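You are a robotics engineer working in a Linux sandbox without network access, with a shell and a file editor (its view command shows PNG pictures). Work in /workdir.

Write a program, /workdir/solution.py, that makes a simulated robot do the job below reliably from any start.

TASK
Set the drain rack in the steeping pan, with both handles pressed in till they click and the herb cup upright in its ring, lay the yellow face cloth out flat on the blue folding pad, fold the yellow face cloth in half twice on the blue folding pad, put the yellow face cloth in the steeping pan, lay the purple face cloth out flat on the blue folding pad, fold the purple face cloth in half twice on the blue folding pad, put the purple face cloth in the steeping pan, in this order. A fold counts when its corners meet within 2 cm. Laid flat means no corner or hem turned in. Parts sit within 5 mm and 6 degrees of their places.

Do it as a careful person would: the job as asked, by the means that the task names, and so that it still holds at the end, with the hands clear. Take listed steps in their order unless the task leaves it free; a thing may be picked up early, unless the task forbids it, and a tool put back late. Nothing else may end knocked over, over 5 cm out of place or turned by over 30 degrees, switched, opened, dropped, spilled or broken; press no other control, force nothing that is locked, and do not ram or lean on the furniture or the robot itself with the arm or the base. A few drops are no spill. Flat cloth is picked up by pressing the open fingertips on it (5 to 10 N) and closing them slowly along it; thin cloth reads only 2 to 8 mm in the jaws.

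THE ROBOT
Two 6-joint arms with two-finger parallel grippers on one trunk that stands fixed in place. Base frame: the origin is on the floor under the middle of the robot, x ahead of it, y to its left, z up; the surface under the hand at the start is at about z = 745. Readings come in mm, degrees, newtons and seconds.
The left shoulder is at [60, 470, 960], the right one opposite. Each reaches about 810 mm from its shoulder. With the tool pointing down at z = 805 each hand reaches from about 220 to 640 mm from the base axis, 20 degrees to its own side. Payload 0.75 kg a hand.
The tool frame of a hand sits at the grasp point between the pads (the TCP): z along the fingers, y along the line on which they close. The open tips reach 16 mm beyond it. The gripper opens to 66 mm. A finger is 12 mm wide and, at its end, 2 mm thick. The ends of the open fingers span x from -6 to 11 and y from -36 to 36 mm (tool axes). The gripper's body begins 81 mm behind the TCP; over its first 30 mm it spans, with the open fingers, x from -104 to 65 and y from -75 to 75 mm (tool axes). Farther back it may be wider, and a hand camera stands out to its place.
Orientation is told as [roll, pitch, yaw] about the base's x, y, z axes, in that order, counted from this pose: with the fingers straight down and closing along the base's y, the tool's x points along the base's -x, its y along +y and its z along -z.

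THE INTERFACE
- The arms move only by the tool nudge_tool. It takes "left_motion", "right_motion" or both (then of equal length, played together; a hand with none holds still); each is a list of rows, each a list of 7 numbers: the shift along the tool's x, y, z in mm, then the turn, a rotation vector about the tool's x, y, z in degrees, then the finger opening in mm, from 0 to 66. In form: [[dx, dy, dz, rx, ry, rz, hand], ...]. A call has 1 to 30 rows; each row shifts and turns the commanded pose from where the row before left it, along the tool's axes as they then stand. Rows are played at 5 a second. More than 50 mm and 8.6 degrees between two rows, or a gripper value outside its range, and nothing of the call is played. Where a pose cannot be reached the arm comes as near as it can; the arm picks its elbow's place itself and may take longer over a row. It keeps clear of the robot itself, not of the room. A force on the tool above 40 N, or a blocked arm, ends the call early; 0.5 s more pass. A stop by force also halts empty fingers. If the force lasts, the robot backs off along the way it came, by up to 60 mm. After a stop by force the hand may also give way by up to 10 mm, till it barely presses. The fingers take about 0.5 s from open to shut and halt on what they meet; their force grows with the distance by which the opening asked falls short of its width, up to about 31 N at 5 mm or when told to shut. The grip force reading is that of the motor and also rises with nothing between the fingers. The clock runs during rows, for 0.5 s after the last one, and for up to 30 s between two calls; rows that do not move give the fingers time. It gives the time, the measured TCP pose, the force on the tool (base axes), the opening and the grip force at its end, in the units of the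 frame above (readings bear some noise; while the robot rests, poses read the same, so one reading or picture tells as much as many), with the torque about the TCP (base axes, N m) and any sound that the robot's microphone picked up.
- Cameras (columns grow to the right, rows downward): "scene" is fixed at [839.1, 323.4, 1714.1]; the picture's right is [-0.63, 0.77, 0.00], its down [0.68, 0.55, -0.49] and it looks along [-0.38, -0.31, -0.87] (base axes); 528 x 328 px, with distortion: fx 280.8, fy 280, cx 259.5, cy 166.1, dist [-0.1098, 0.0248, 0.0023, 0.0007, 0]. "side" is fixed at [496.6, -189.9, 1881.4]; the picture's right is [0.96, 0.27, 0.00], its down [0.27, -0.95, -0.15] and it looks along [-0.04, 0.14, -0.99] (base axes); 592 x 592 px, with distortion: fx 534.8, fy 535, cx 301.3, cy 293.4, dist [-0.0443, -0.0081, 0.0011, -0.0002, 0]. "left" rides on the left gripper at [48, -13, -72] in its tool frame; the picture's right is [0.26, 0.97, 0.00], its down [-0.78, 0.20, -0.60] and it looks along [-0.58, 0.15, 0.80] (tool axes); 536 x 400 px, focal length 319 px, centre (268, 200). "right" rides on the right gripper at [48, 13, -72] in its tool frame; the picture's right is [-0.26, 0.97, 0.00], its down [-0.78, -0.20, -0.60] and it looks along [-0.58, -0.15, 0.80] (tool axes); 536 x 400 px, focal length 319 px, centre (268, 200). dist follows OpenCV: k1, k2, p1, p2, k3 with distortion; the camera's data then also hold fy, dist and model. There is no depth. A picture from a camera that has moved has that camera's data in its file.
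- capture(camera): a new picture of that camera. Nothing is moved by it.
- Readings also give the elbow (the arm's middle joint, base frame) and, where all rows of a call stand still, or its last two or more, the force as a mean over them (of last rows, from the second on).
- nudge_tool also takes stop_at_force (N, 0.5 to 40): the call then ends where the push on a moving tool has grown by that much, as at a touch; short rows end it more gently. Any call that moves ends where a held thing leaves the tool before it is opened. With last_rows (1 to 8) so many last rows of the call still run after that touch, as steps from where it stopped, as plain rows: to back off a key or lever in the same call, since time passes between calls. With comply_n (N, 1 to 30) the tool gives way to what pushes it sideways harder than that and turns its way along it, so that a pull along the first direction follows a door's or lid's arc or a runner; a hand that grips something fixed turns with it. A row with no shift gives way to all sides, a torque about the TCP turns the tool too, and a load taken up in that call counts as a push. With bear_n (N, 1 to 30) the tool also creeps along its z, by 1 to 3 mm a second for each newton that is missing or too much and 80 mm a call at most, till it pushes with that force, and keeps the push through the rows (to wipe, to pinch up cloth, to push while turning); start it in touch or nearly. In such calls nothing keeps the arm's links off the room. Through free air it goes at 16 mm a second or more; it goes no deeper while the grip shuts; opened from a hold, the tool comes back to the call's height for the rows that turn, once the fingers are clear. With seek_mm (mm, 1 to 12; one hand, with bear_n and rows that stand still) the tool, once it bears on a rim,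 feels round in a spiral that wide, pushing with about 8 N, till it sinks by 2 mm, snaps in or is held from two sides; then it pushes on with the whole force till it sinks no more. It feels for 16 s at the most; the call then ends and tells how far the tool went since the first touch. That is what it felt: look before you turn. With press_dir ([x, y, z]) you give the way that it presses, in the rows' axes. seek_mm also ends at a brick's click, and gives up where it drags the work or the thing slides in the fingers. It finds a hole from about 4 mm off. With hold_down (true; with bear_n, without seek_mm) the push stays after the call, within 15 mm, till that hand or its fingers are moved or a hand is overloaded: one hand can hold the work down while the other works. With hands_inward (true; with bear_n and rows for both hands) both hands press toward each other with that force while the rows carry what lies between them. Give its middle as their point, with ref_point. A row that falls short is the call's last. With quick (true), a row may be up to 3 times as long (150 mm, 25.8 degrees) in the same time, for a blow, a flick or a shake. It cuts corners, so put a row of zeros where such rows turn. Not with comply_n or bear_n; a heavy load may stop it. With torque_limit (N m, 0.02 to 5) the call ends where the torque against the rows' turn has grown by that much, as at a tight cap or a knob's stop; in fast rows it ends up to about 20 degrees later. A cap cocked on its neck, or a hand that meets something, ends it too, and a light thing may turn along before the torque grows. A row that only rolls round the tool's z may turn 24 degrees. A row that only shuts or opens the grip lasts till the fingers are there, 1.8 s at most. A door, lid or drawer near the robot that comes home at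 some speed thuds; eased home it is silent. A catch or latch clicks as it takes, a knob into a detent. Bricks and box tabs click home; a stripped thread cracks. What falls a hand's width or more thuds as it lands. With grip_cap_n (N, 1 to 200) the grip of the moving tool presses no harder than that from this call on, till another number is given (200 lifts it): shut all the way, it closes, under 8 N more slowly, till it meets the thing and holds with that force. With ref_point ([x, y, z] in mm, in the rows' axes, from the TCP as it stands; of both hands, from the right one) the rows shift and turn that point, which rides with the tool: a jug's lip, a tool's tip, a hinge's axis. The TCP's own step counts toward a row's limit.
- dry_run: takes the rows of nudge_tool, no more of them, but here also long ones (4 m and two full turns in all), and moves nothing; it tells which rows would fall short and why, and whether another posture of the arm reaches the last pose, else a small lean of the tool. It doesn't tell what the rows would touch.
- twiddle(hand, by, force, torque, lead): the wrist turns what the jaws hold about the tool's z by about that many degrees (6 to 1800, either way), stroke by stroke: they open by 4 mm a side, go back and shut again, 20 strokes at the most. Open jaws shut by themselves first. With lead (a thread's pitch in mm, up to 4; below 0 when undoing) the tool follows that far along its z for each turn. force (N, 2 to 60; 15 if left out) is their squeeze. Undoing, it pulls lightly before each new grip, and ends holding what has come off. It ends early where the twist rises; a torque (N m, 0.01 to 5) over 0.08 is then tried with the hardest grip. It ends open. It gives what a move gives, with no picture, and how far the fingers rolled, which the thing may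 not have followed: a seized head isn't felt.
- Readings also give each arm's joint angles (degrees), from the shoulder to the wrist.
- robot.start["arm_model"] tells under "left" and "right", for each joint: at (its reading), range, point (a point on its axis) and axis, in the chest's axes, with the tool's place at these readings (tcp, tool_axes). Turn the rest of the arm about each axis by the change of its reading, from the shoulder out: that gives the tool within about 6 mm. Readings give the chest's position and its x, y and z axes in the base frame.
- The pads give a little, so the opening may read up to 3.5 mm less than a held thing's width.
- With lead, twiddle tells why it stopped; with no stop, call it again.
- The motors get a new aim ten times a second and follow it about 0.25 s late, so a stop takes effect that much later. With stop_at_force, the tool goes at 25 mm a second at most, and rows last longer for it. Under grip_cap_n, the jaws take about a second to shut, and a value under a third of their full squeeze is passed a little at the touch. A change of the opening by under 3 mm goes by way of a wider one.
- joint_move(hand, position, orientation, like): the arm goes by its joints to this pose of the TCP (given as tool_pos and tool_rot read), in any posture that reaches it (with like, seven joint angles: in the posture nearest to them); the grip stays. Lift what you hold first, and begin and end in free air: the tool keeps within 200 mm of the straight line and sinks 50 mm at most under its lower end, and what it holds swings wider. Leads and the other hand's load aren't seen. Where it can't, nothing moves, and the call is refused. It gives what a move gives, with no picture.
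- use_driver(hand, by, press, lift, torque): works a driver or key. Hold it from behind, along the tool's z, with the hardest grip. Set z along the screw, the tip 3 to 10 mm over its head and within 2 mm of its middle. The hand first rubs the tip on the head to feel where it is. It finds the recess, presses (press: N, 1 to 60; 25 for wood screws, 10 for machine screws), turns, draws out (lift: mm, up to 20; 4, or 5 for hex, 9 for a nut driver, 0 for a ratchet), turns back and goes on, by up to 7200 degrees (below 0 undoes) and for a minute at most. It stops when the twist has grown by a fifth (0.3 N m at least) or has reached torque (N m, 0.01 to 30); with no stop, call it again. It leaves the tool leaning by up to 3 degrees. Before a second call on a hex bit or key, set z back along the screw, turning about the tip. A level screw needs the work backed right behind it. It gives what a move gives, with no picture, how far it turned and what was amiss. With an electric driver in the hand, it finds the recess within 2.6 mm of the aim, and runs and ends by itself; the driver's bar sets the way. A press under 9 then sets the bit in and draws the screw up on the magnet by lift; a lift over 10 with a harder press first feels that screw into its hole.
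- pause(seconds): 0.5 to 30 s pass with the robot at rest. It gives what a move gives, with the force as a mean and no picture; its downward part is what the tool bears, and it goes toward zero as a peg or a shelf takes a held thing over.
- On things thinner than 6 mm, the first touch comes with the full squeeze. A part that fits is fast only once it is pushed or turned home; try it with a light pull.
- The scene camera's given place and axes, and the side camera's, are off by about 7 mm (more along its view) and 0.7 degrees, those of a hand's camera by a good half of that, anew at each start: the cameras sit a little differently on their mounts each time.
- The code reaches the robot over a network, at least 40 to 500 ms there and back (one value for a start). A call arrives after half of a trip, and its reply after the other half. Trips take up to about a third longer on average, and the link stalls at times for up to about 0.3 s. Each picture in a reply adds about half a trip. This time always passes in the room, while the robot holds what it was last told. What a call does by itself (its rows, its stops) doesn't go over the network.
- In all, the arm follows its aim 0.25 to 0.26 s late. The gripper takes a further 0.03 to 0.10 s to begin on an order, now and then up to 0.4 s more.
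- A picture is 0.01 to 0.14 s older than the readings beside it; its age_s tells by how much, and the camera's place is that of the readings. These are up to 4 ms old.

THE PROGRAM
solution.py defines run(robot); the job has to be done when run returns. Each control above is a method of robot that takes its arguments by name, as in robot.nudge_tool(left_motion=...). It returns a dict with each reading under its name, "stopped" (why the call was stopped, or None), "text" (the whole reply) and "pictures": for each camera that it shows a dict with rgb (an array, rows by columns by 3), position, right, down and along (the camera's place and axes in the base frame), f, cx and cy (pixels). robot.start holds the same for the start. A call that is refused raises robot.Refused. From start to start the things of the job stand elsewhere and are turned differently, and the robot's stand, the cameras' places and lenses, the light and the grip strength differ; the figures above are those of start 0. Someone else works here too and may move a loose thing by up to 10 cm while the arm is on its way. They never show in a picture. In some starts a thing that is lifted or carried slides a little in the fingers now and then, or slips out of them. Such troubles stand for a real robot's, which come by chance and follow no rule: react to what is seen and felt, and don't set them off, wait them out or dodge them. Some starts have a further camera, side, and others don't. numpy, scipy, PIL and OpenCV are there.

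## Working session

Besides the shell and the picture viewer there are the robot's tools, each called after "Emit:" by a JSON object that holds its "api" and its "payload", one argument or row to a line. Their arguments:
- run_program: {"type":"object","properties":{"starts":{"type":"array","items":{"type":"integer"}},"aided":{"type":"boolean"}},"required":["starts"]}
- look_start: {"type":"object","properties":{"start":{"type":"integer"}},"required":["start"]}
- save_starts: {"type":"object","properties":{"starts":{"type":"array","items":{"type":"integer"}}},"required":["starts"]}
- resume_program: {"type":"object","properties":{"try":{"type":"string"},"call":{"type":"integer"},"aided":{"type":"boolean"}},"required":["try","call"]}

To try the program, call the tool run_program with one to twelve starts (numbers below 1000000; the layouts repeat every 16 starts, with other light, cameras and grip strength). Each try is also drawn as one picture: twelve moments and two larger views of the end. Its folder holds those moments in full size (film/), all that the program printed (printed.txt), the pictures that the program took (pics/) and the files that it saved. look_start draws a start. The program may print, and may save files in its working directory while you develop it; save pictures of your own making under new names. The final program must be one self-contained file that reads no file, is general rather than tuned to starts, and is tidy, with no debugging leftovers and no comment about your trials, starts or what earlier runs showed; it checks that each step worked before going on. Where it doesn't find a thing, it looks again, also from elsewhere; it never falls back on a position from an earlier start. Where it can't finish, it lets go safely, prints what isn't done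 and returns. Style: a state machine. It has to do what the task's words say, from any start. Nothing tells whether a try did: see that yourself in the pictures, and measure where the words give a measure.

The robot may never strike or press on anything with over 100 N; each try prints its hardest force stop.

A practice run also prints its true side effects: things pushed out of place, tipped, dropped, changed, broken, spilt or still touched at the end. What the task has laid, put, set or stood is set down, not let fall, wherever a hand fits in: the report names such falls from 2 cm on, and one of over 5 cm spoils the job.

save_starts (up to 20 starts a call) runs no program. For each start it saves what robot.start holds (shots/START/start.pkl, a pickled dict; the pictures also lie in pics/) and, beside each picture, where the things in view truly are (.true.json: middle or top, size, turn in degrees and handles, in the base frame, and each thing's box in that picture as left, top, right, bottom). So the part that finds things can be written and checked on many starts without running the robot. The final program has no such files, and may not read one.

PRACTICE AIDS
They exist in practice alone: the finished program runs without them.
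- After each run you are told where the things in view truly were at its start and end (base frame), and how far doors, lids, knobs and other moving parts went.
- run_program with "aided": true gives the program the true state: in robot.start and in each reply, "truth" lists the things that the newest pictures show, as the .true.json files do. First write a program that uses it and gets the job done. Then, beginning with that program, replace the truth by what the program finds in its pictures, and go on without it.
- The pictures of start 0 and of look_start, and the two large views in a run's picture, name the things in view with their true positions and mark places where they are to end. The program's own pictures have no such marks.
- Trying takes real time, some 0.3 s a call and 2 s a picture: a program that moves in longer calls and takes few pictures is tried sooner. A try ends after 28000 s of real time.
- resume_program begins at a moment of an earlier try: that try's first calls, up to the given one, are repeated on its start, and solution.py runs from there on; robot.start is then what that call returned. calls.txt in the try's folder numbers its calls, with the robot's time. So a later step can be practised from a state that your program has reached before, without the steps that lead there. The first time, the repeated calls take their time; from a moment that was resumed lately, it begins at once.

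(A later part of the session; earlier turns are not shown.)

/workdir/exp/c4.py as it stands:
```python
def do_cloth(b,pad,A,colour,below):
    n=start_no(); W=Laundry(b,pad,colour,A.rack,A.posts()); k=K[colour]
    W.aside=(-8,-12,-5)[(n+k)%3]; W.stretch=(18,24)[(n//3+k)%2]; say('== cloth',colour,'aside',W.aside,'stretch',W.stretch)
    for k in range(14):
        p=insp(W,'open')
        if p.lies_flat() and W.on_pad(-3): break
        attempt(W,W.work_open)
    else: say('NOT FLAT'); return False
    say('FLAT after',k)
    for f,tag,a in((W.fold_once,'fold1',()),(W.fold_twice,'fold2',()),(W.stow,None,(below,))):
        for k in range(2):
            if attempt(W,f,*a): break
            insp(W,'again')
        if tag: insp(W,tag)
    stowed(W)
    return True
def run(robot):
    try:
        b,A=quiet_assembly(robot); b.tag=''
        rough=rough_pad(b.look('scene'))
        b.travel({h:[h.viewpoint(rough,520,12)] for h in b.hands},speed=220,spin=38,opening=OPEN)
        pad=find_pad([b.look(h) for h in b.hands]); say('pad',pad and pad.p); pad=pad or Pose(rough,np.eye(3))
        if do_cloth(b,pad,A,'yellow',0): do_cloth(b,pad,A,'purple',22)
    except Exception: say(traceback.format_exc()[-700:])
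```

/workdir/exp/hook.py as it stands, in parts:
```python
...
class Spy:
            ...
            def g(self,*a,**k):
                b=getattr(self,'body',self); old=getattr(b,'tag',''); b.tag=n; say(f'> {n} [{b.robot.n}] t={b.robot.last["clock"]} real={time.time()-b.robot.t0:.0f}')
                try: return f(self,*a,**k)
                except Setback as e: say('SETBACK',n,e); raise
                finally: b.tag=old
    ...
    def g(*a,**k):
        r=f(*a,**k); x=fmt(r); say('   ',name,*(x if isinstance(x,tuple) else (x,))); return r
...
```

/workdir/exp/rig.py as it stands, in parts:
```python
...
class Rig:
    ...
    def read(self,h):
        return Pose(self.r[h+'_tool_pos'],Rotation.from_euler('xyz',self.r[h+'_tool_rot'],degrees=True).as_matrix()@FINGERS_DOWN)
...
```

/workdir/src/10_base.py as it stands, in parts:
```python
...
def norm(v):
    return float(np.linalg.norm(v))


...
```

```bash
cd /workdir; cat > tmp/s4.py <<'E'
import re,sys,glob,numpy as np
def cloths(run):
  for f in sorted(glob.glob(f'/workdir/runs/{run}_start*/dev.log'),key=lambda f:int(re.search(r'start(\d+)',f)[1])):
    s=re.search(r'start(\d+)',f)[1]
    for part in open(f).read().split('ASSEMBLED')[-1].split('== cloth')[1:]:
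        L=part.split('\n'); D=dict(s=s,head=L[0].strip(),P={},E={},Q={},n={}); tag=None; act=None
        for l in L:
            m=re.match(r'I \[(\d+)\] (\S+) area (\d+) flat (\w+) unseen (\d+) (\[\[.*\]\])?',l)
            if m: tag=m[2]; D['Q'][tag]=np.array(eval(m[6])) if m[6] else None; D['n'][tag]=int(m[1]); D[tag+'area']=int(m[3])
            m=re.match(r'> (\w+)',l)
            if m: act=m[1]; D['P'][act]=[]; D['E'][act]=[]
            m=re.match(r'  C (\w*) (\[\[.*\]\]) sides',l)
            if m: D[(act+'_'+m[1]) if m[1] in('pinched','held') else (m[1] or tag)]=np.array(eval(m[2]),float)
            if l.startswith('  P'): D['P'][act].append(l)
            if l.startswith('  E'): D['E'][act].append(l)
        if 'fold1' not in D: continue
        c=D['open']; far=np.argsort(-c[:,0])[:2]; near=np.argsort(c[:,0])[:2]
        D['ix']=[near[np.argmin(c[near,1])],far[np.argmin(c[far,1])],far[np.argmax(c[far,1])],near[np.argmax(c[near,1])]]  # Bf,Tf,Tm,Bm
        yield D
def sp(c): return int(np.linalg.norm(c[:,None,:2]-c[None,:,:2],axis=2).max())
if __name__=='__main__':
  for D in cloths(sys.argv[1]):
    ix=D['ix']; g=lambda k:D[k][ix][:,:2].astype(int)
    o=g('open'); a=g('fold1'); s=f"{D['s']}{D['head'][0]} {' '.join(D['head'].split()[2::2])} flat ne({o[0,0]},{o[0,1]}) hems {o[3,1]-o[0,1]},{o[2,1]-o[1,1]} sk{o[3,0]-o[0,0]:+d} |F1 R{(a[1]-a[0]).tolist()} L{(a[2]-a[3]).tolist()}"
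    for k in('fold2','stowed'):
        if k in D: b=g(k); s+=f" |{k[:2]} {(b[1:]-b[0]).tolist()} <{sp(D[k])}>"
    s+=' jaws '+','.join(l.split()[-1] for k in('fold_twice','stow') for l in D['P'].get(k,[]))
    print(s.replace(', ',',').replace('],[',' ').replace('[[','[').replace(']]',']'))
E
./py tmp/s4.py 021
```

```text
12y -8 18 flat ne(294,-58) hems 271,277 sk+5 |F1 R[17,-9] L[-2,-17] |fo [17,-9 5,-4 4,9] <22> |st [19,-17 5,-6 3,7] <28> jaws 5.0,11.8
12p -12 24 flat ne(295,-91) hems 275,277 sk+4 |F1 R[11,-14] L[2,-17] |fo [14,-9 21,-12 9,2] <24> |st [11,-9 14,-8 1,8] <20> jaws 4.0,8.4
13y -12 18 flat ne(300,-143) hems 273,278 sk-5 |F1 R[22,-13] L[3,-27] |fo [24,-13 18,-10 8,0] <27> |st [20,-14 17,-9 6,3] <24> jaws 5.4,9.1
13p -5 24 flat ne(258,-160) hems 269,273 sk+29 |F1 R[12,-7] L[7,-9] |fo [14,-2 17,-4 5,17] <24> |st [-13,3 -14,3 -31,20] <36> jaws 3.2,8.4
14y -5 18 flat ne(344,-125) hems 270,278 sk+2 |F1 R[88,-11] L[78,-12] |fo [92,1 89,-28 23,3] <93> |st [109,-63 103,-93 32,-59] <138> jaws 7.2,11.3
14p -8 24 flat ne(346,-96) hems 265,278 sk+21 |F1 R[78,-27] L[88,-14] |fo [84,-22 98,-26 20,-7] <101> |st [6,29 -105,89 -71,30] <137> jaws 6.0,19.2
15y -8 24 flat ne(348,-134) hems 274,279 sk-6 |F1 R[74,-4] L[82,-1] |fo [63,0 79,-25 1,-12] <82> |st [100,-69 116,-96 42,-91] <150> jaws 8.4,8.1
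15p -12 18 flat ne(351,-129) hems 268,279 sk-12 |F1 R[79,-5] L[67,-7] |fo [19,-2 70,-31 8,-19] <76> |st [-28,0 58,-185 2,-196] <204> jaws 7.3,8.4
16y -12 24 flat ne(334,-133) hems 270,279 sk+8 |F1 R[83,-1] L[66,0] |fo [87,1 64,-11 23,16] <87> |st [82,1 63,-14 16,5] <82> jaws 6.8,12.2
16p -5 18 flat ne(348,-122) hems 270,278 sk+2 |F1 R[62,-4] L[78,-3] |fo [54,-4 76,-1 19,15] <76> |st [12,4 64,-11 82,5] <82> jaws 7.0,11.9
17y -5 24 flat ne(299,-144) hems 268,279 sk+7 |F1 R[14,-4] L[32,-5] |fo [14,-4 29,-10 10,5] <30> |st [14,-5 30,-9 9,9] <31> jaws 4.0,8.3
17p -8 18 flat ne(309,-160) hems 272,278 sk-13 |F1 R[41,-1] L[39,3] |fo [36,5 51,-9 7,16] <51> |st [34,-3 52,-20 10,4] <55> jaws 7.5,8.3
18y -8 18 flat ne(295,-63) hems 274,276 sk-5 |F1 R[72,-9] L[59,-12] |fo [79,-10 44,-4 16,6] <79> |st [106,-54 69,-50 37,-45] <118> jaws 3.9,8.4
18p -12 24 flat ne(297,-67) hems 272,278 sk+1 |F1 R[18,-9] L[22,-8] |fo [17,-7 14,-6 9,9] <18> |st [14,-16 10,-13 3,2] <21> jaws 3.9,10.5
19y -12 18 flat ne(293,-204) hems 272,280 sk-1 |F1 R[3,-10] L[-7,-13] |fo [5,-5 17,-36 16,-22] <39> |st [5,-8 10,-214 9,-204] <214> jaws 6.0,7.9
19p -5 24 flat ne(295,-203) hems 272,279 sk-6 |F1 R[2,-8] L[8,-9] |fo [4,-4 28,-22 23,-10] <35> |st [-12,-42 -1,-63 -13,-45] <63> jaws 4.3,6.3
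20y -5 18 flat ne(293,-98) hems 274,277 sk+5 |F1 R[3,-7] L[-3,-13] |fo [3,-6 9,-4 11,10] <17> |st [3,-12 10,-10 6,6] <18> jaws 4.0,10.5
20p -8 24 flat ne(302,-89) hems 276,274 sk+15 |F1 R[33,-12] L[32,-8] |fo [32,-10 42,-15 15,2] <44> |st [13,-3 24,-9 -5,2] <31> jaws 5.1,8.7
21y -8 24 flat ne(341,-95) hems 267,277 sk+3 |F1 R[80,-10] L[78,-4] |fo [69,-9 76,-12 11,10] <76> |st [54,-12 68,-23 3,-5] <71> jaws 6.6,14.6
21p -12 18 flat ne(358,-142) hems 267,278 sk-12 |F1 R[90,0] L[51,-6] jaws 3.9
22y -12 24 flat ne(344,-145) hems 273,277 sk+11 |F1 R[68,-9] L[75,-17] |fo [66,-9 67,-17 13,3] <69> |st [107,-89 114,-100 34,-74] <151> jaws 5.9,10.8
22p -5 18 flat ne(369,-141) hems 273,277 sk-12 |F1 R[80,-9] L[77,-3] |fo [78,-9 79,-15 21,4] <80> |st [80,-13 84,-25 29,-8] <87> jaws 6.5,12.0
23y -5 24 flat ne(342,-130) hems 271,279 sk-1 |F1 R[87,-9] L[77,-6] |fo [88,-11 84,-35 18,-20] <91> |st [122,-99 121,-125 53,-120] <173> jaws 7.8,7.9
23p -8 18 flat ne(345,-135) hems 272,279 sk+21 |F1 R[88,3] L[64,0] |fo [103,4 64,-30 21,43] <103> |st [72,-12 69,-230 17,-208] <240> jaws 10.9,7.2
```

```bash
cd /workdir; wc -l src/*.py exp/ch.py exp/c4.py; ls
```

```text
  119 src/10_base.py
   54 src/20_kin.py
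  224 src/25_body.py
  153 src/30_rack_vision.py
   75 src/35_colour.py
  106 src/40_calib.py
  170 src/45_parts.py
   46 src/50_grasp.py
  287 src/60_assembly.py
  126 src/70_cloth_vision.py
  378 src/75_cloth.py
   47 exp/ch.py
   24 exp/c4.py
 1809 total
__pycache__
cl
dev.py
dv.py
ex.sh
exp
fake.py
lg
pics
py
runs
shots
solution.py
src
start0
tmp
```

```bash
cd /workdir; cat src/75_cloth.py
```

```text
# ---------------------------------------------------------------- pinching and carrying a cloth

LAYER = 6.0


def at_tips(point, R):
    return Pose(point - R @ TIP_MIDDLE, R)


def holding(hand, point, azimuth, lean=10.0):
    """The shut fingertips at a point, leant away from the shoulder by at least so much and as far as reach asks."""
    twist = wrap(azimuth - bearing(point - hand.shoulder))
    lean = min(lean, 0.28 * (norm((point - hand.shoulder)[:2]) - 200))
    steepest = min(38 + 0.4 * max(point[2] - PAD_Z - 10, 0), 68)
    while True:
        pose = at_tips(point, hand.aim(point, lean, 0, twist))
        if hand.stretch(pose) < LONGEST - 20 or lean >= steepest:
            return pose
        lean += 2


def holds(hand):
    return hand.asked < 1 and hand.opening > 0.7


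def easiest_lean(hand, pose_for):
    """The cost and the pose of the lean that strains the arm least."""
    options = []
    for lean in range(-20, 39, 4):
        pose = pose_for(lean)
        strain = hand.stretch(pose) - LONGEST
        options.append((0.25 * abs(lean - 12) + 0.5 * max(strain + 40, 0) + 20 * max(strain + 4, 0), lean, pose))
    return min(options, key=lambda option: option[0])


class Pinch:
    """Both open fingertips stand on the cloth beside a corner, and take up its top layer."""

    press = 6.0

    def __init__(self, hand, patch, corner, azimuth, span):
        closing, across = heading(azimuth + 90), heading(azimuth)
        near = patch.cells[np.linalg.norm(patch.cells - corner.point, axis=1) < 60]
        footing = np.min([patch.depth(near + side * span / 2 * closing + edge * across) for side in (-1, 1) for edge in (-5, 5)], 0)
        spot = near[np.argmax(2 * np.minimum(footing, 5) - np.linalg.norm(near - corner.point, axis=1))]
        self.hand, self.corner, self.azimuth, self.span = hand, corner, azimuth, span
        self.spot = level(spot, PAD_Z + LAYER / 2)
        self.tab = abs((spot - corner.point) @ closing) + span / 2
        self.cost, self.lean, self.pose = easiest_lean(hand, lambda lean: at_tips(self.spot, tilted(azimuth, lean)))


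class Scoop:
    """One fingertip stands on the pad beside an edge and the other hovers over the cloth; they take up all its layers."""

    press = 3.5

    def __init__(self, hand, point, inward, span, roll, gap):
        across = np.cross(inward, UP)
        self.hand, self.inward, self.span = hand, inward, span
        self.azimuth = bearing(across * np.sign(across @ (point - hand.shoulder)))
        outer_tip = vec(FINGER_TIP[0], -np.sign(heading(self.azimuth + 90) @ inward) * span / 2, FINGER_TIP[2])

        def pose_for(lean):
            R = turn(across * roll) @ tilted(self.azimuth, lean)
            return Pose(level(point - gap * inward, PAD_Z) - R @ outer_tip, R)

        self.cost, self.lean, self.pose = easiest_lean(hand, pose_for)
        self.spot = self.pose.apply(TIP_MIDDLE)


class Laundry:
    """Lays a cloth out, folds it and puts it in the pan."""

    stretch, flip_high, plain_high, comb = 18.0, 11.0, 28.0, 28.0

    def __init__(self, body, pad, colour, rack, posts):
        self.body, self.pad, self.colour, self.rack, self.posts = body, pad, colour, rack, posts
        self.place, self.patch, self.hung = None, None, 0.0
        self.hangs, self.misses, self.best, self.idle, self.dice = 0, 0, 0.0, 0, np.random.default_rng(0)

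    def rough_place(self):
        patch = Patch([self.body.look(name) for name in self.body.fixed[-1:]], self.colour, 765)
        return patch.middle if patch.found else None

    def inspect(self):
        """Look from above until the cloth's whole outline has been seen."""
        body, pictures = self.body, []
        target = self.rough_place() if self.place is None else self.place
        for attempt in range(4):
            if target is None:
                break
            near = [hand for hand in body.hands if norm((target - hand.shoulder)[:2]) < 800]
            ways = {hand: [parked(hand)] for hand in body.hands}
            for hand in near:
                lean = np.clip((norm((target - hand.shoulder)[:2]) - 520) / 7, -28, 14)
                ways[hand] = [hand.viewpoint(level(target, PAD_Z), 480 if len(near) > 1 else 400, lean, 0, (0, 25, -25, 0)[attempt])]
            body.travel(ways, speed=220, spin=38, opening=OPEN)
            pictures += [body.look(hand) for hand in near]
            patch = Patch(pictures, self.colour)
            if patch.found and (len(patch.unseen) < 6 or attempt == 3):
                self.patch, self.place = patch, patch.middle
                return patch
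            target = (patch.middle + patch.unseen.mean(0)) / 2 if patch.found else self.rough_place()
        self.place = None
        raise Setback(f"the {self.colour} cloth was not seen")

    def pinches(self, hand, corner, liking):
        """The pinches that a hand can make at a corner, the best first; after misses, wider and turned otherwise."""
        outward, plans = bearing(corner.point - hand.shoulder), []
        if norm((corner.point - hand.shoulder)[:2]) > 740:
            return []
        for twist in range(-100, 101, 10):
            plan = Pinch(hand, self.patch, corner, outward + twist, min(44 + 6 * self.misses, 56))
            plan.cost += liking(plan.azimuth) + 0.05 * abs(twist) + self.dice.uniform(0, 8 * self.misses)
            if plan.cost < 200 and hand.margin(plan.pose) > 0 and clearance(plan.pose.shifted(UP * 12), plan.span, self.posts) > -4:
                plans.append(plan)
        return sorted(plans, key=lambda plan: plan.cost)

    def pinch_pair(self, left, right):
        """Pinches at two corners for both hands at once, closing across the line between them; None if there are none."""
        toward = bearing(right.point - left.point)
        plans = [self.pinches(hand, corner, lambda azimuth: 0.5 * abs(wrap(azimuth - wish)))[:8]
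                 for hand, corner, wish in zip(self.body.hands, (left, right), (toward, toward + 180))]
        for pair in sorted(itertools.product(*plans), key=lambda pair: pair[0].cost + pair[1].cost):
            if self.body.gap({plan.hand: plan.pose for plan in pair}) > 20:
                return pair
        return None

    def bear_down(self, aims, presses):
        """Go down until each hand stays behind its aim by its press, in mm."""
        downs = {hand: -UP - 0.7 * unit((aim.p - hand.shoulder) * (1, 1, 0)) for hand, aim in aims.items()}
        lacks = presses
        for _ in range(3):
            aims = {hand: aims[hand].shifted(lack * downs[hand]) for hand, lack in lacks.items()}
            if not aims or self.body.travel({hand: [aim] for hand, aim in aims.items()}, speed=40, free=False, ease=False):
                break
            lacks = {hand: presses[hand] - (hand.pose.p[2] - aim.p[2]) for hand, aim in aims.items()}
            lacks = {hand: lack for hand, lack in lacks.items() if lack > 2.5}

    def pinch(self, *plans):
        """Press the open fingertips down, shut them slowly, and lift a little."""
        body = self.body
        high = 14 if self.patch.area < 0.45 * SIDE ** 2 and isinstance(plans[0], Pinch) else 6
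        ways = {hand: [parked(hand)] * 2 for hand in body.hands}
        ways.update({plan.hand: [plan.pose.shifted(UP * 70), plan.pose.shifted(UP * (high + 14))] for plan in plans})
        body.travel(ways, speed=200, spin=38, opening=plans[0].span)
        body.travel({plan.hand: [plan.pose.shifted(UP * high)] for plan in plans}, speed=60, free=False)
        aims = {}
        for plan in plans:
            ground = 0 if np.all(np.abs(self.pad.inverse().apply(plan.spot)[:2]) < PAD_HALF) else TABLE_Z - PAD_Z
            off = plan.hand.tips - plan.spot
            top = max(ground, off[2] - high - 3)
            aims[plan.hand] = plan.pose.shifted(UP * top - off * (0.5, 0.5, 0) * (top <= 0))
        for share in (1.0, 0.7, 0.4):
            self.bear_down(aims, {plan.hand: plan.press * share for plan in plans})
            self.pressed = {plan.hand: (plan.hand.tips - plan.spot, plan.hand.force) for plan in plans}
            steps = [*np.linspace(1, 0, round(max(hand.asked for hand in aims) / 5.5) + 2)[1:], 0, 0]
            if not body.play({hand: [hand.row_to(hand.command.shifted(-0.1 * UP), width) for width in np.multiply(steps, hand.asked)] for hand in aims}):
                break
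            for hand in aims:
                hand.asked, aims[hand] = hand.opening, hand.pose
        else:
            body.grip(aims, 0, 1.0)
        self.shut_at = {hand: hand.tips for hand in aims}
        body.travel({hand: [hand.pose.shifted(UP * 22)] for hand in aims}, speed=70, free=False, ease=False)
        self.misses = 0 if all(map(holds, aims)) else self.misses + 1
        if self.misses:
            raise Setback("the pinch caught no cloth")

    def carry(self, ways, **options):
        """Move with the cloth; a stop that leaves it in the fingers is tried once more."""
        if self.body.travel(ways, **options) and all(map(holds, ways)):
            ahead = min(int(np.argmin([norm(pose.p - hand.pose.p) for pose in way])) for hand, way in ways.items())
            self.body.travel({hand: way[ahead:] for hand, way in ways.items()}, **dict(options, speed=70, spin=20))
        if not all(map(holds, ways)):
            raise Setback("the cloth slipped out of the fingers")

    def let_go(self, combs, width=44.0):
        """Open the hands and rise. A hand with a comb keeps its rear finger still, then strokes the tab out with it."""
        rows, widths = {}, np.linspace(0, width, 5)[1:]
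        for hand, comb in combs.items():
            closing = hand.pose.R[:, 1] * np.sign(hand.pose.R[:, 1] @ comb)
            poses = [hand.pose.shifted(closing * max(each - hand.opening, 0) / 2 + UP * 0.2 * step) for step, each in enumerate(widths)]
            poses += [poses[-1].shifted(comb * share + UP * rise) for share, rise in ((0.5, 4), (1, 12), (1.2, 35), (1.2, 65), (1.2, 95))]
            commands = hand.commands([hand.within_reach(pose) for pose in poses], False)
            rows[hand] = [hand.row_to(command, each) for command, each in zip(commands, [*widths, *[width] * 5])]
        if self.body.play(rows):
            self.body.grip(combs, width, 0.4)
            self.body.travel({hand: [hand.pose.shifted(UP * 90)] for hand in combs}, speed=130, ease=False)

    def recover(self):
        """After a setback: lower whatever is still held, and let go."""
        held = {hand: level(hand.tips, PAD_Z + 25) for hand in self.body.hands if holds(hand)}
        ways = {hand: [holding(hand, point, bearing(point - hand.shoulder))] for hand, point in held.items() if hand.tips[2] > point[2] + 15}
        if ways:
            self.body.travel(ways, speed=120, free=False)
        low = {hand: np.zeros(3) for hand in self.body.hands if hand.tips[2] < PAD_Z + 120 or hand.asked < 20}
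        if low:
            self.let_go(low)
        self.place = np.mean(list(held.values()), 0) if ways else self.place

    # ---- laying it out

    def hang(self):
        """Let the cloth hang from one corner and trail it out over the pad, away from the pan."""
        body, options = self.body, []
        for corner in self.patch.corners:
            far = norm(corner.point - self.patch.middle)
            for hand in body.hands:
                plans = self.pinches(hand, corner, lambda azimuth: 0.15 * abs(abs(wrap(azimuth + 90 - bearing(corner.outward), 180)) - 45))
                if plans:
                    keen = 60 * corner.neatness + 0.3 * far - 0.2 * corner.angle - 0.3 * plans[0].cost + self.dice.uniform(0, 15 * self.misses)
                    if self.hung:
                        keen += 0.2 * norm(corner.point - self.dropped)
                    options.append((keen + 100 * hand.sign, len(options), plans[0]))
        if not options:
            raise Setback(f"the {self.colour} cloth is out of reach")
        plan = max(options)[2]
        hand, other = plan.hand, body.other(plan.hand)
        self.pinch(plan)
        azimuth = -hand.sign * (15, 85)[self.hangs % 2]
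        top = vec(self.pad.p[0] - 40, hand.sign * 20, PAD_Z + 420)
        self.hangs += 1
        self.carry({hand: [hand.pose.shifted(UP * 80), holding(hand, level(hand.tips, PAD_Z + 330), azimuth, 35), holding(hand, top, azimuth, 45)]},
                   speed=220, spin=38)
        body.go(other, other.viewpoint(top - UP * 250, 480, 38), speed=220, spin=38, opening=OPEN)
        self.hung = self.measure(hand, other)
        start = vec(top[0], self.pad.p[1] - 95, PAD_Z + self.hung + 20)
        end = vec(top[0], start[1] + self.hung + 70 if hand is body.left else 130, PAD_Z + 14)
        body.go(other, parked(other), speed=220, spin=38)
        self.carry({hand: [holding(hand, start, azimuth, 30), holding(hand, end + (0, -30, 12), azimuth, 20), holding(hand, end, azimuth, 20)]},
                   speed=150)
        self.let_go({hand: vec(0, self.comb * (heading(azimuth + 90)[1] > 0.7 and self.flipped(plan, azimuth, vec(0, 1, 0))), 0)})
        self.place, self.dropped = end - (0, self.hung / 2, 0), end

    def measure(self, hand, other):
        return float(np.clip(hanging_length(self.body.look(other), self.colour, hand.tips), 120, 390))

    @staticmethod
    def flipped(plan, azimuth, way):
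        """True if a pinched tab points backward when the hand, turned to an azimuth, draws the cloth along a way."""
        tail = np.sign(heading(plan.azimuth + 90) @ plan.corner.outward)
        return tail * heading(azimuth + 90) @ way < 0

    def choose_pair(self):
        """The two pinches that are most likely to be at the ends of one hem."""
        patch, options = self.patch, []
        for left, right in itertools.permutations(patch.corners, 2):
            length, slant = norm(left.point - right.point), abs(wrap(bearing(left.point - right.point) - 90))
            if 0.72 * SIDE < length < 1.2 * SIDE and slant < 105:
                score = left.neatness + right.neatness + math.exp(-((length - SIDE) / 35) ** 2) + math.exp(-(patch.stray(left, right) / 30) ** 2)
                farther = np.cross(left.point - right.point, patch.middle - left.point)[2] > 0
                options.append((score - slant / 160 + 0.4 * farther + self.dice.uniform(0, 0.4 * self.misses), len(options), left, right))
        for score, _, left, right in sorted(options, reverse=True)[:5]:
            pair = self.pinch_pair(left, right) if score > 0.7 else None
            if pair:
                return pair
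        return None

    def spread(self, pair):
        """Lift the cloth by two corners, and draw it onto the pad from the far side."""
        hands = self.body.hands
        width = norm(pair[0].spot - pair[1].spot) + self.stretch
        inset = np.mean([plan.tab for plan in pair])
        middle = self.pad.p[1] + np.clip(-self.pad.p[1], -10 if self.patch.area > 0.7 * SIDE ** 2 else 20, 28)
        near = self.pad.p[0] - PAD_HALF[0] + 28 + inset
        flipped = [self.flipped(plan, -plan.hand.sign * 90, vec(-1, 0, 0)) for plan in pair]
        self.pinch(*pair)
        self.hung = 0.0

        def both(x, heights, lean):
            return [holding(hand, vec(x, middle + hand.sign * width / 2, PAD_Z + height), -hand.sign * 90, lean)
                    for hand, height in zip(hands, np.broadcast_to(heights, 2))]

        drop, low = SIDE - inset, np.where(flipped, self.flip_high, self.plain_high)
        self.carry(dict(zip(hands, zip([hand.pose.shifted(UP * 50) for hand in hands],
                                       both(440, drop + 70, 35), both(near + drop + 55, drop + 25, 35)))), speed=190, spin=36)
        self.carry(dict(zip(hands, zip(both(near + 30, low + 16, 20), both(near, low, 20)))), speed=130)
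        self.let_go({hand: vec(-self.comb * each, 0, 0) for hand, each in zip(hands, flipped)})
        self.place = vec(near - inset + SIDE / 2, middle, PAD_Z)

    def on_pad(self, margin=0.0):
        return np.all(np.abs(self.pad.inverse().apply(self.patch.rim)[:, :2]) < PAD_HALF - margin)

    def work_open(self):
        """One more move toward a flat cloth: a spread while spreads make headway, else a hang."""
        share = self.patch.area / SIDE ** 2
        if not self.misses:
            self.idle = 0 if share > self.best + 0.04 or share > 0.8 else self.idle + 1
            self.best = max(self.best, share)
        ready = self.hung > 1.08 * SIDE or (share > 0.44 and self.idle < 3 and (self.hangs or share > 0.6))
        pair = self.choose_pair() if ready and self.misses < 4 else None
        if pair:
            self.spread(pair)
        else:
            self.best = 0.0
            self.hang()

    # ---- folding it

    arch, beyond, drop_high, aside, taut = 0.85, (0.0, 0.0), (14.0, 26.0), -8.0, 8.0

    def swing_over(self, plans, targets, azimuths):
        """Carry pinched edges in an arch to their targets, set them down and let go."""
        ways, combs = {}, {}
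        for plan, target, azimuth in zip(plans, targets, azimuths):
            hand, start = plan.hand, level(plan.hand.tips, target[2])
            span, swing = target - start, wrap(azimuth - plan.azimuth)
            ways[hand] = [holding(hand, start + span * (1 - math.cos(angle)) / 2 + UP * self.arch * norm(span) / 2 * math.sin(angle),
                                  plan.azimuth + swing * angle / math.pi, 18) for angle in np.radians([35, 65, 90, 115, 140, 162, 180])]
            combs[hand] = self.comb * unit(span)
        self.carry(ways, speed=90, spin=30, free=False)
        self.body.settle({hand: way[-1] for hand, way in ways.items()}, 2.5, 1)
        self.let_go(combs)

    def fold_once(self):
        """Lay the far hem on the near one, a little toward the right: the second fold pushes it back."""
        near_right, far_right, far_left, near_left = self.patch.quad()
        pair = self.pinch_pair(far_left, far_right)
        if pair is None:
            raise Setback("the far corners are out of reach")
        self.pinch(*pair)
        shift = (near_left.point + near_right.point - far_left.point - far_right.point) / 2
        targets, across = [], unit(near_left.point - near_right.point)
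        for plan, near in zip(pair, (near_left, near_right)):
            along = unit(shift)
            way = (near.point - plan.corner.point) @ along - 2 * plan.tab + self.beyond[0]
            targets.append(level(self.shut_at[plan.hand] + way * along + (self.aside + plan.hand.sign * self.taut / 2) * across, PAD_Z + self.drop_high[0]))
        toward = bearing(-across)
        self.swing_over(pair, targets, [toward + np.clip(wrap(toward + turned - plan.azimuth), -15, 15) + turned for plan, turned in zip(pair, (0, 180))])
        self.place = np.mean([corner.point for corner in (near_left, near_right)] + [self.patch.middle], 0)

    def edge_point(self, a, b, share):
        """The point of the outline at a share of the way from one corner to the next, and the way inward from there."""
        along = unit(b.point - a.point)
        inward, point = np.cross(UP, along), a.point + share * (b.point - a.point)
        offsets = self.patch.rim - point
        beside = (np.abs(offsets @ along) < 8) & (np.abs(offsets @ inward) < 40)
        return point + inward * (offsets[beside] @ inward).min(initial=20), inward

    end_span, end_roll, end_gap, end_share, end_tab = 60.0, 20.0, 6.0, 0.5, 38.0

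    def fold_twice(self):
        """Lay the left end of the strip on the right one."""
        near_right, far_right, far_left, near_left = self.patch.quad()
        point, inward = self.edge_point(far_left, near_left, 1 - self.end_share)
        goal, back = self.edge_point(near_right, far_right, self.end_share)
        plan = Scoop(self.body.left, point, inward, self.end_span, self.end_roll, self.end_gap)
        self.pinch(plan)
        along = unit(goal - point)
        beside = (self.shut_at[plan.hand] - point) @ np.cross(along, UP) * np.cross(along, UP)
        target = level(goal + beside - along * (self.end_tab - self.beyond[1]), PAD_Z + self.drop_high[1])
        self.swing_over([plan], [target], [plan.azimuth])
        self.place = (goal + self.patch.middle) / 2

    # ---- putting it in the pan

    stow_span, stow_roll, stow_gap, stow_share, stow_high, stow_side = 66.0, 24.0, 6.0, 0.4, 20.0, 0

    def stow(self, below):
        """Take the folded cloth by its open end and lay it on the rack."""
        hand, quad = self.body.right, self.patch.quad()
        point, inward = self.edge_point(quad[self.stow_side], quad[(self.stow_side + 1) % 4], 1 - self.stow_share if self.stow_side else self.stow_share)
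        plan = Scoop(hand, point, inward, self.stow_span, self.stow_roll, self.stow_gap)
        self.pinch(plan)
        middle = np.mean([corner.point for corner in quad], 0)
        swing = turn(UP * wrap(bearing(self.rack.R[:, 0]) - plan.azimuth, 90) - UP * 90 * bool(self.stow_side))
        floor, way = level(self.rack.p, PAD_Z + PLATE_Z + below), swing @ inward
        last = floor + swing @ ((plan.spot - middle) * (1, 1, 0)) + way * 8 + UP * self.stow_high
        drop, high = SIDE / 2 - 15, PAD_Z + SIDE / 2 + 110
        first, R = level(last + way * 105, floor[2]), swing @ plan.pose.R
        self.carry({hand: [at_tips(level(hand.tips + inward * 25, PAD_Z + drop), plan.pose.R), at_tips(level(hand.tips + inward * 35, high), plan.pose.R),
                           at_tips(level(first, high), R), at_tips(first + UP * (drop + 15), R)]}, speed=110)
        self.carry({hand: [at_tips(level(last + way * 45, floor[2] + 0.6 * drop), R), at_tips(last, R)]}, speed=70, free=False)
        self.let_go({hand: np.zeros(3)}, 62)
        self.place = floor
```

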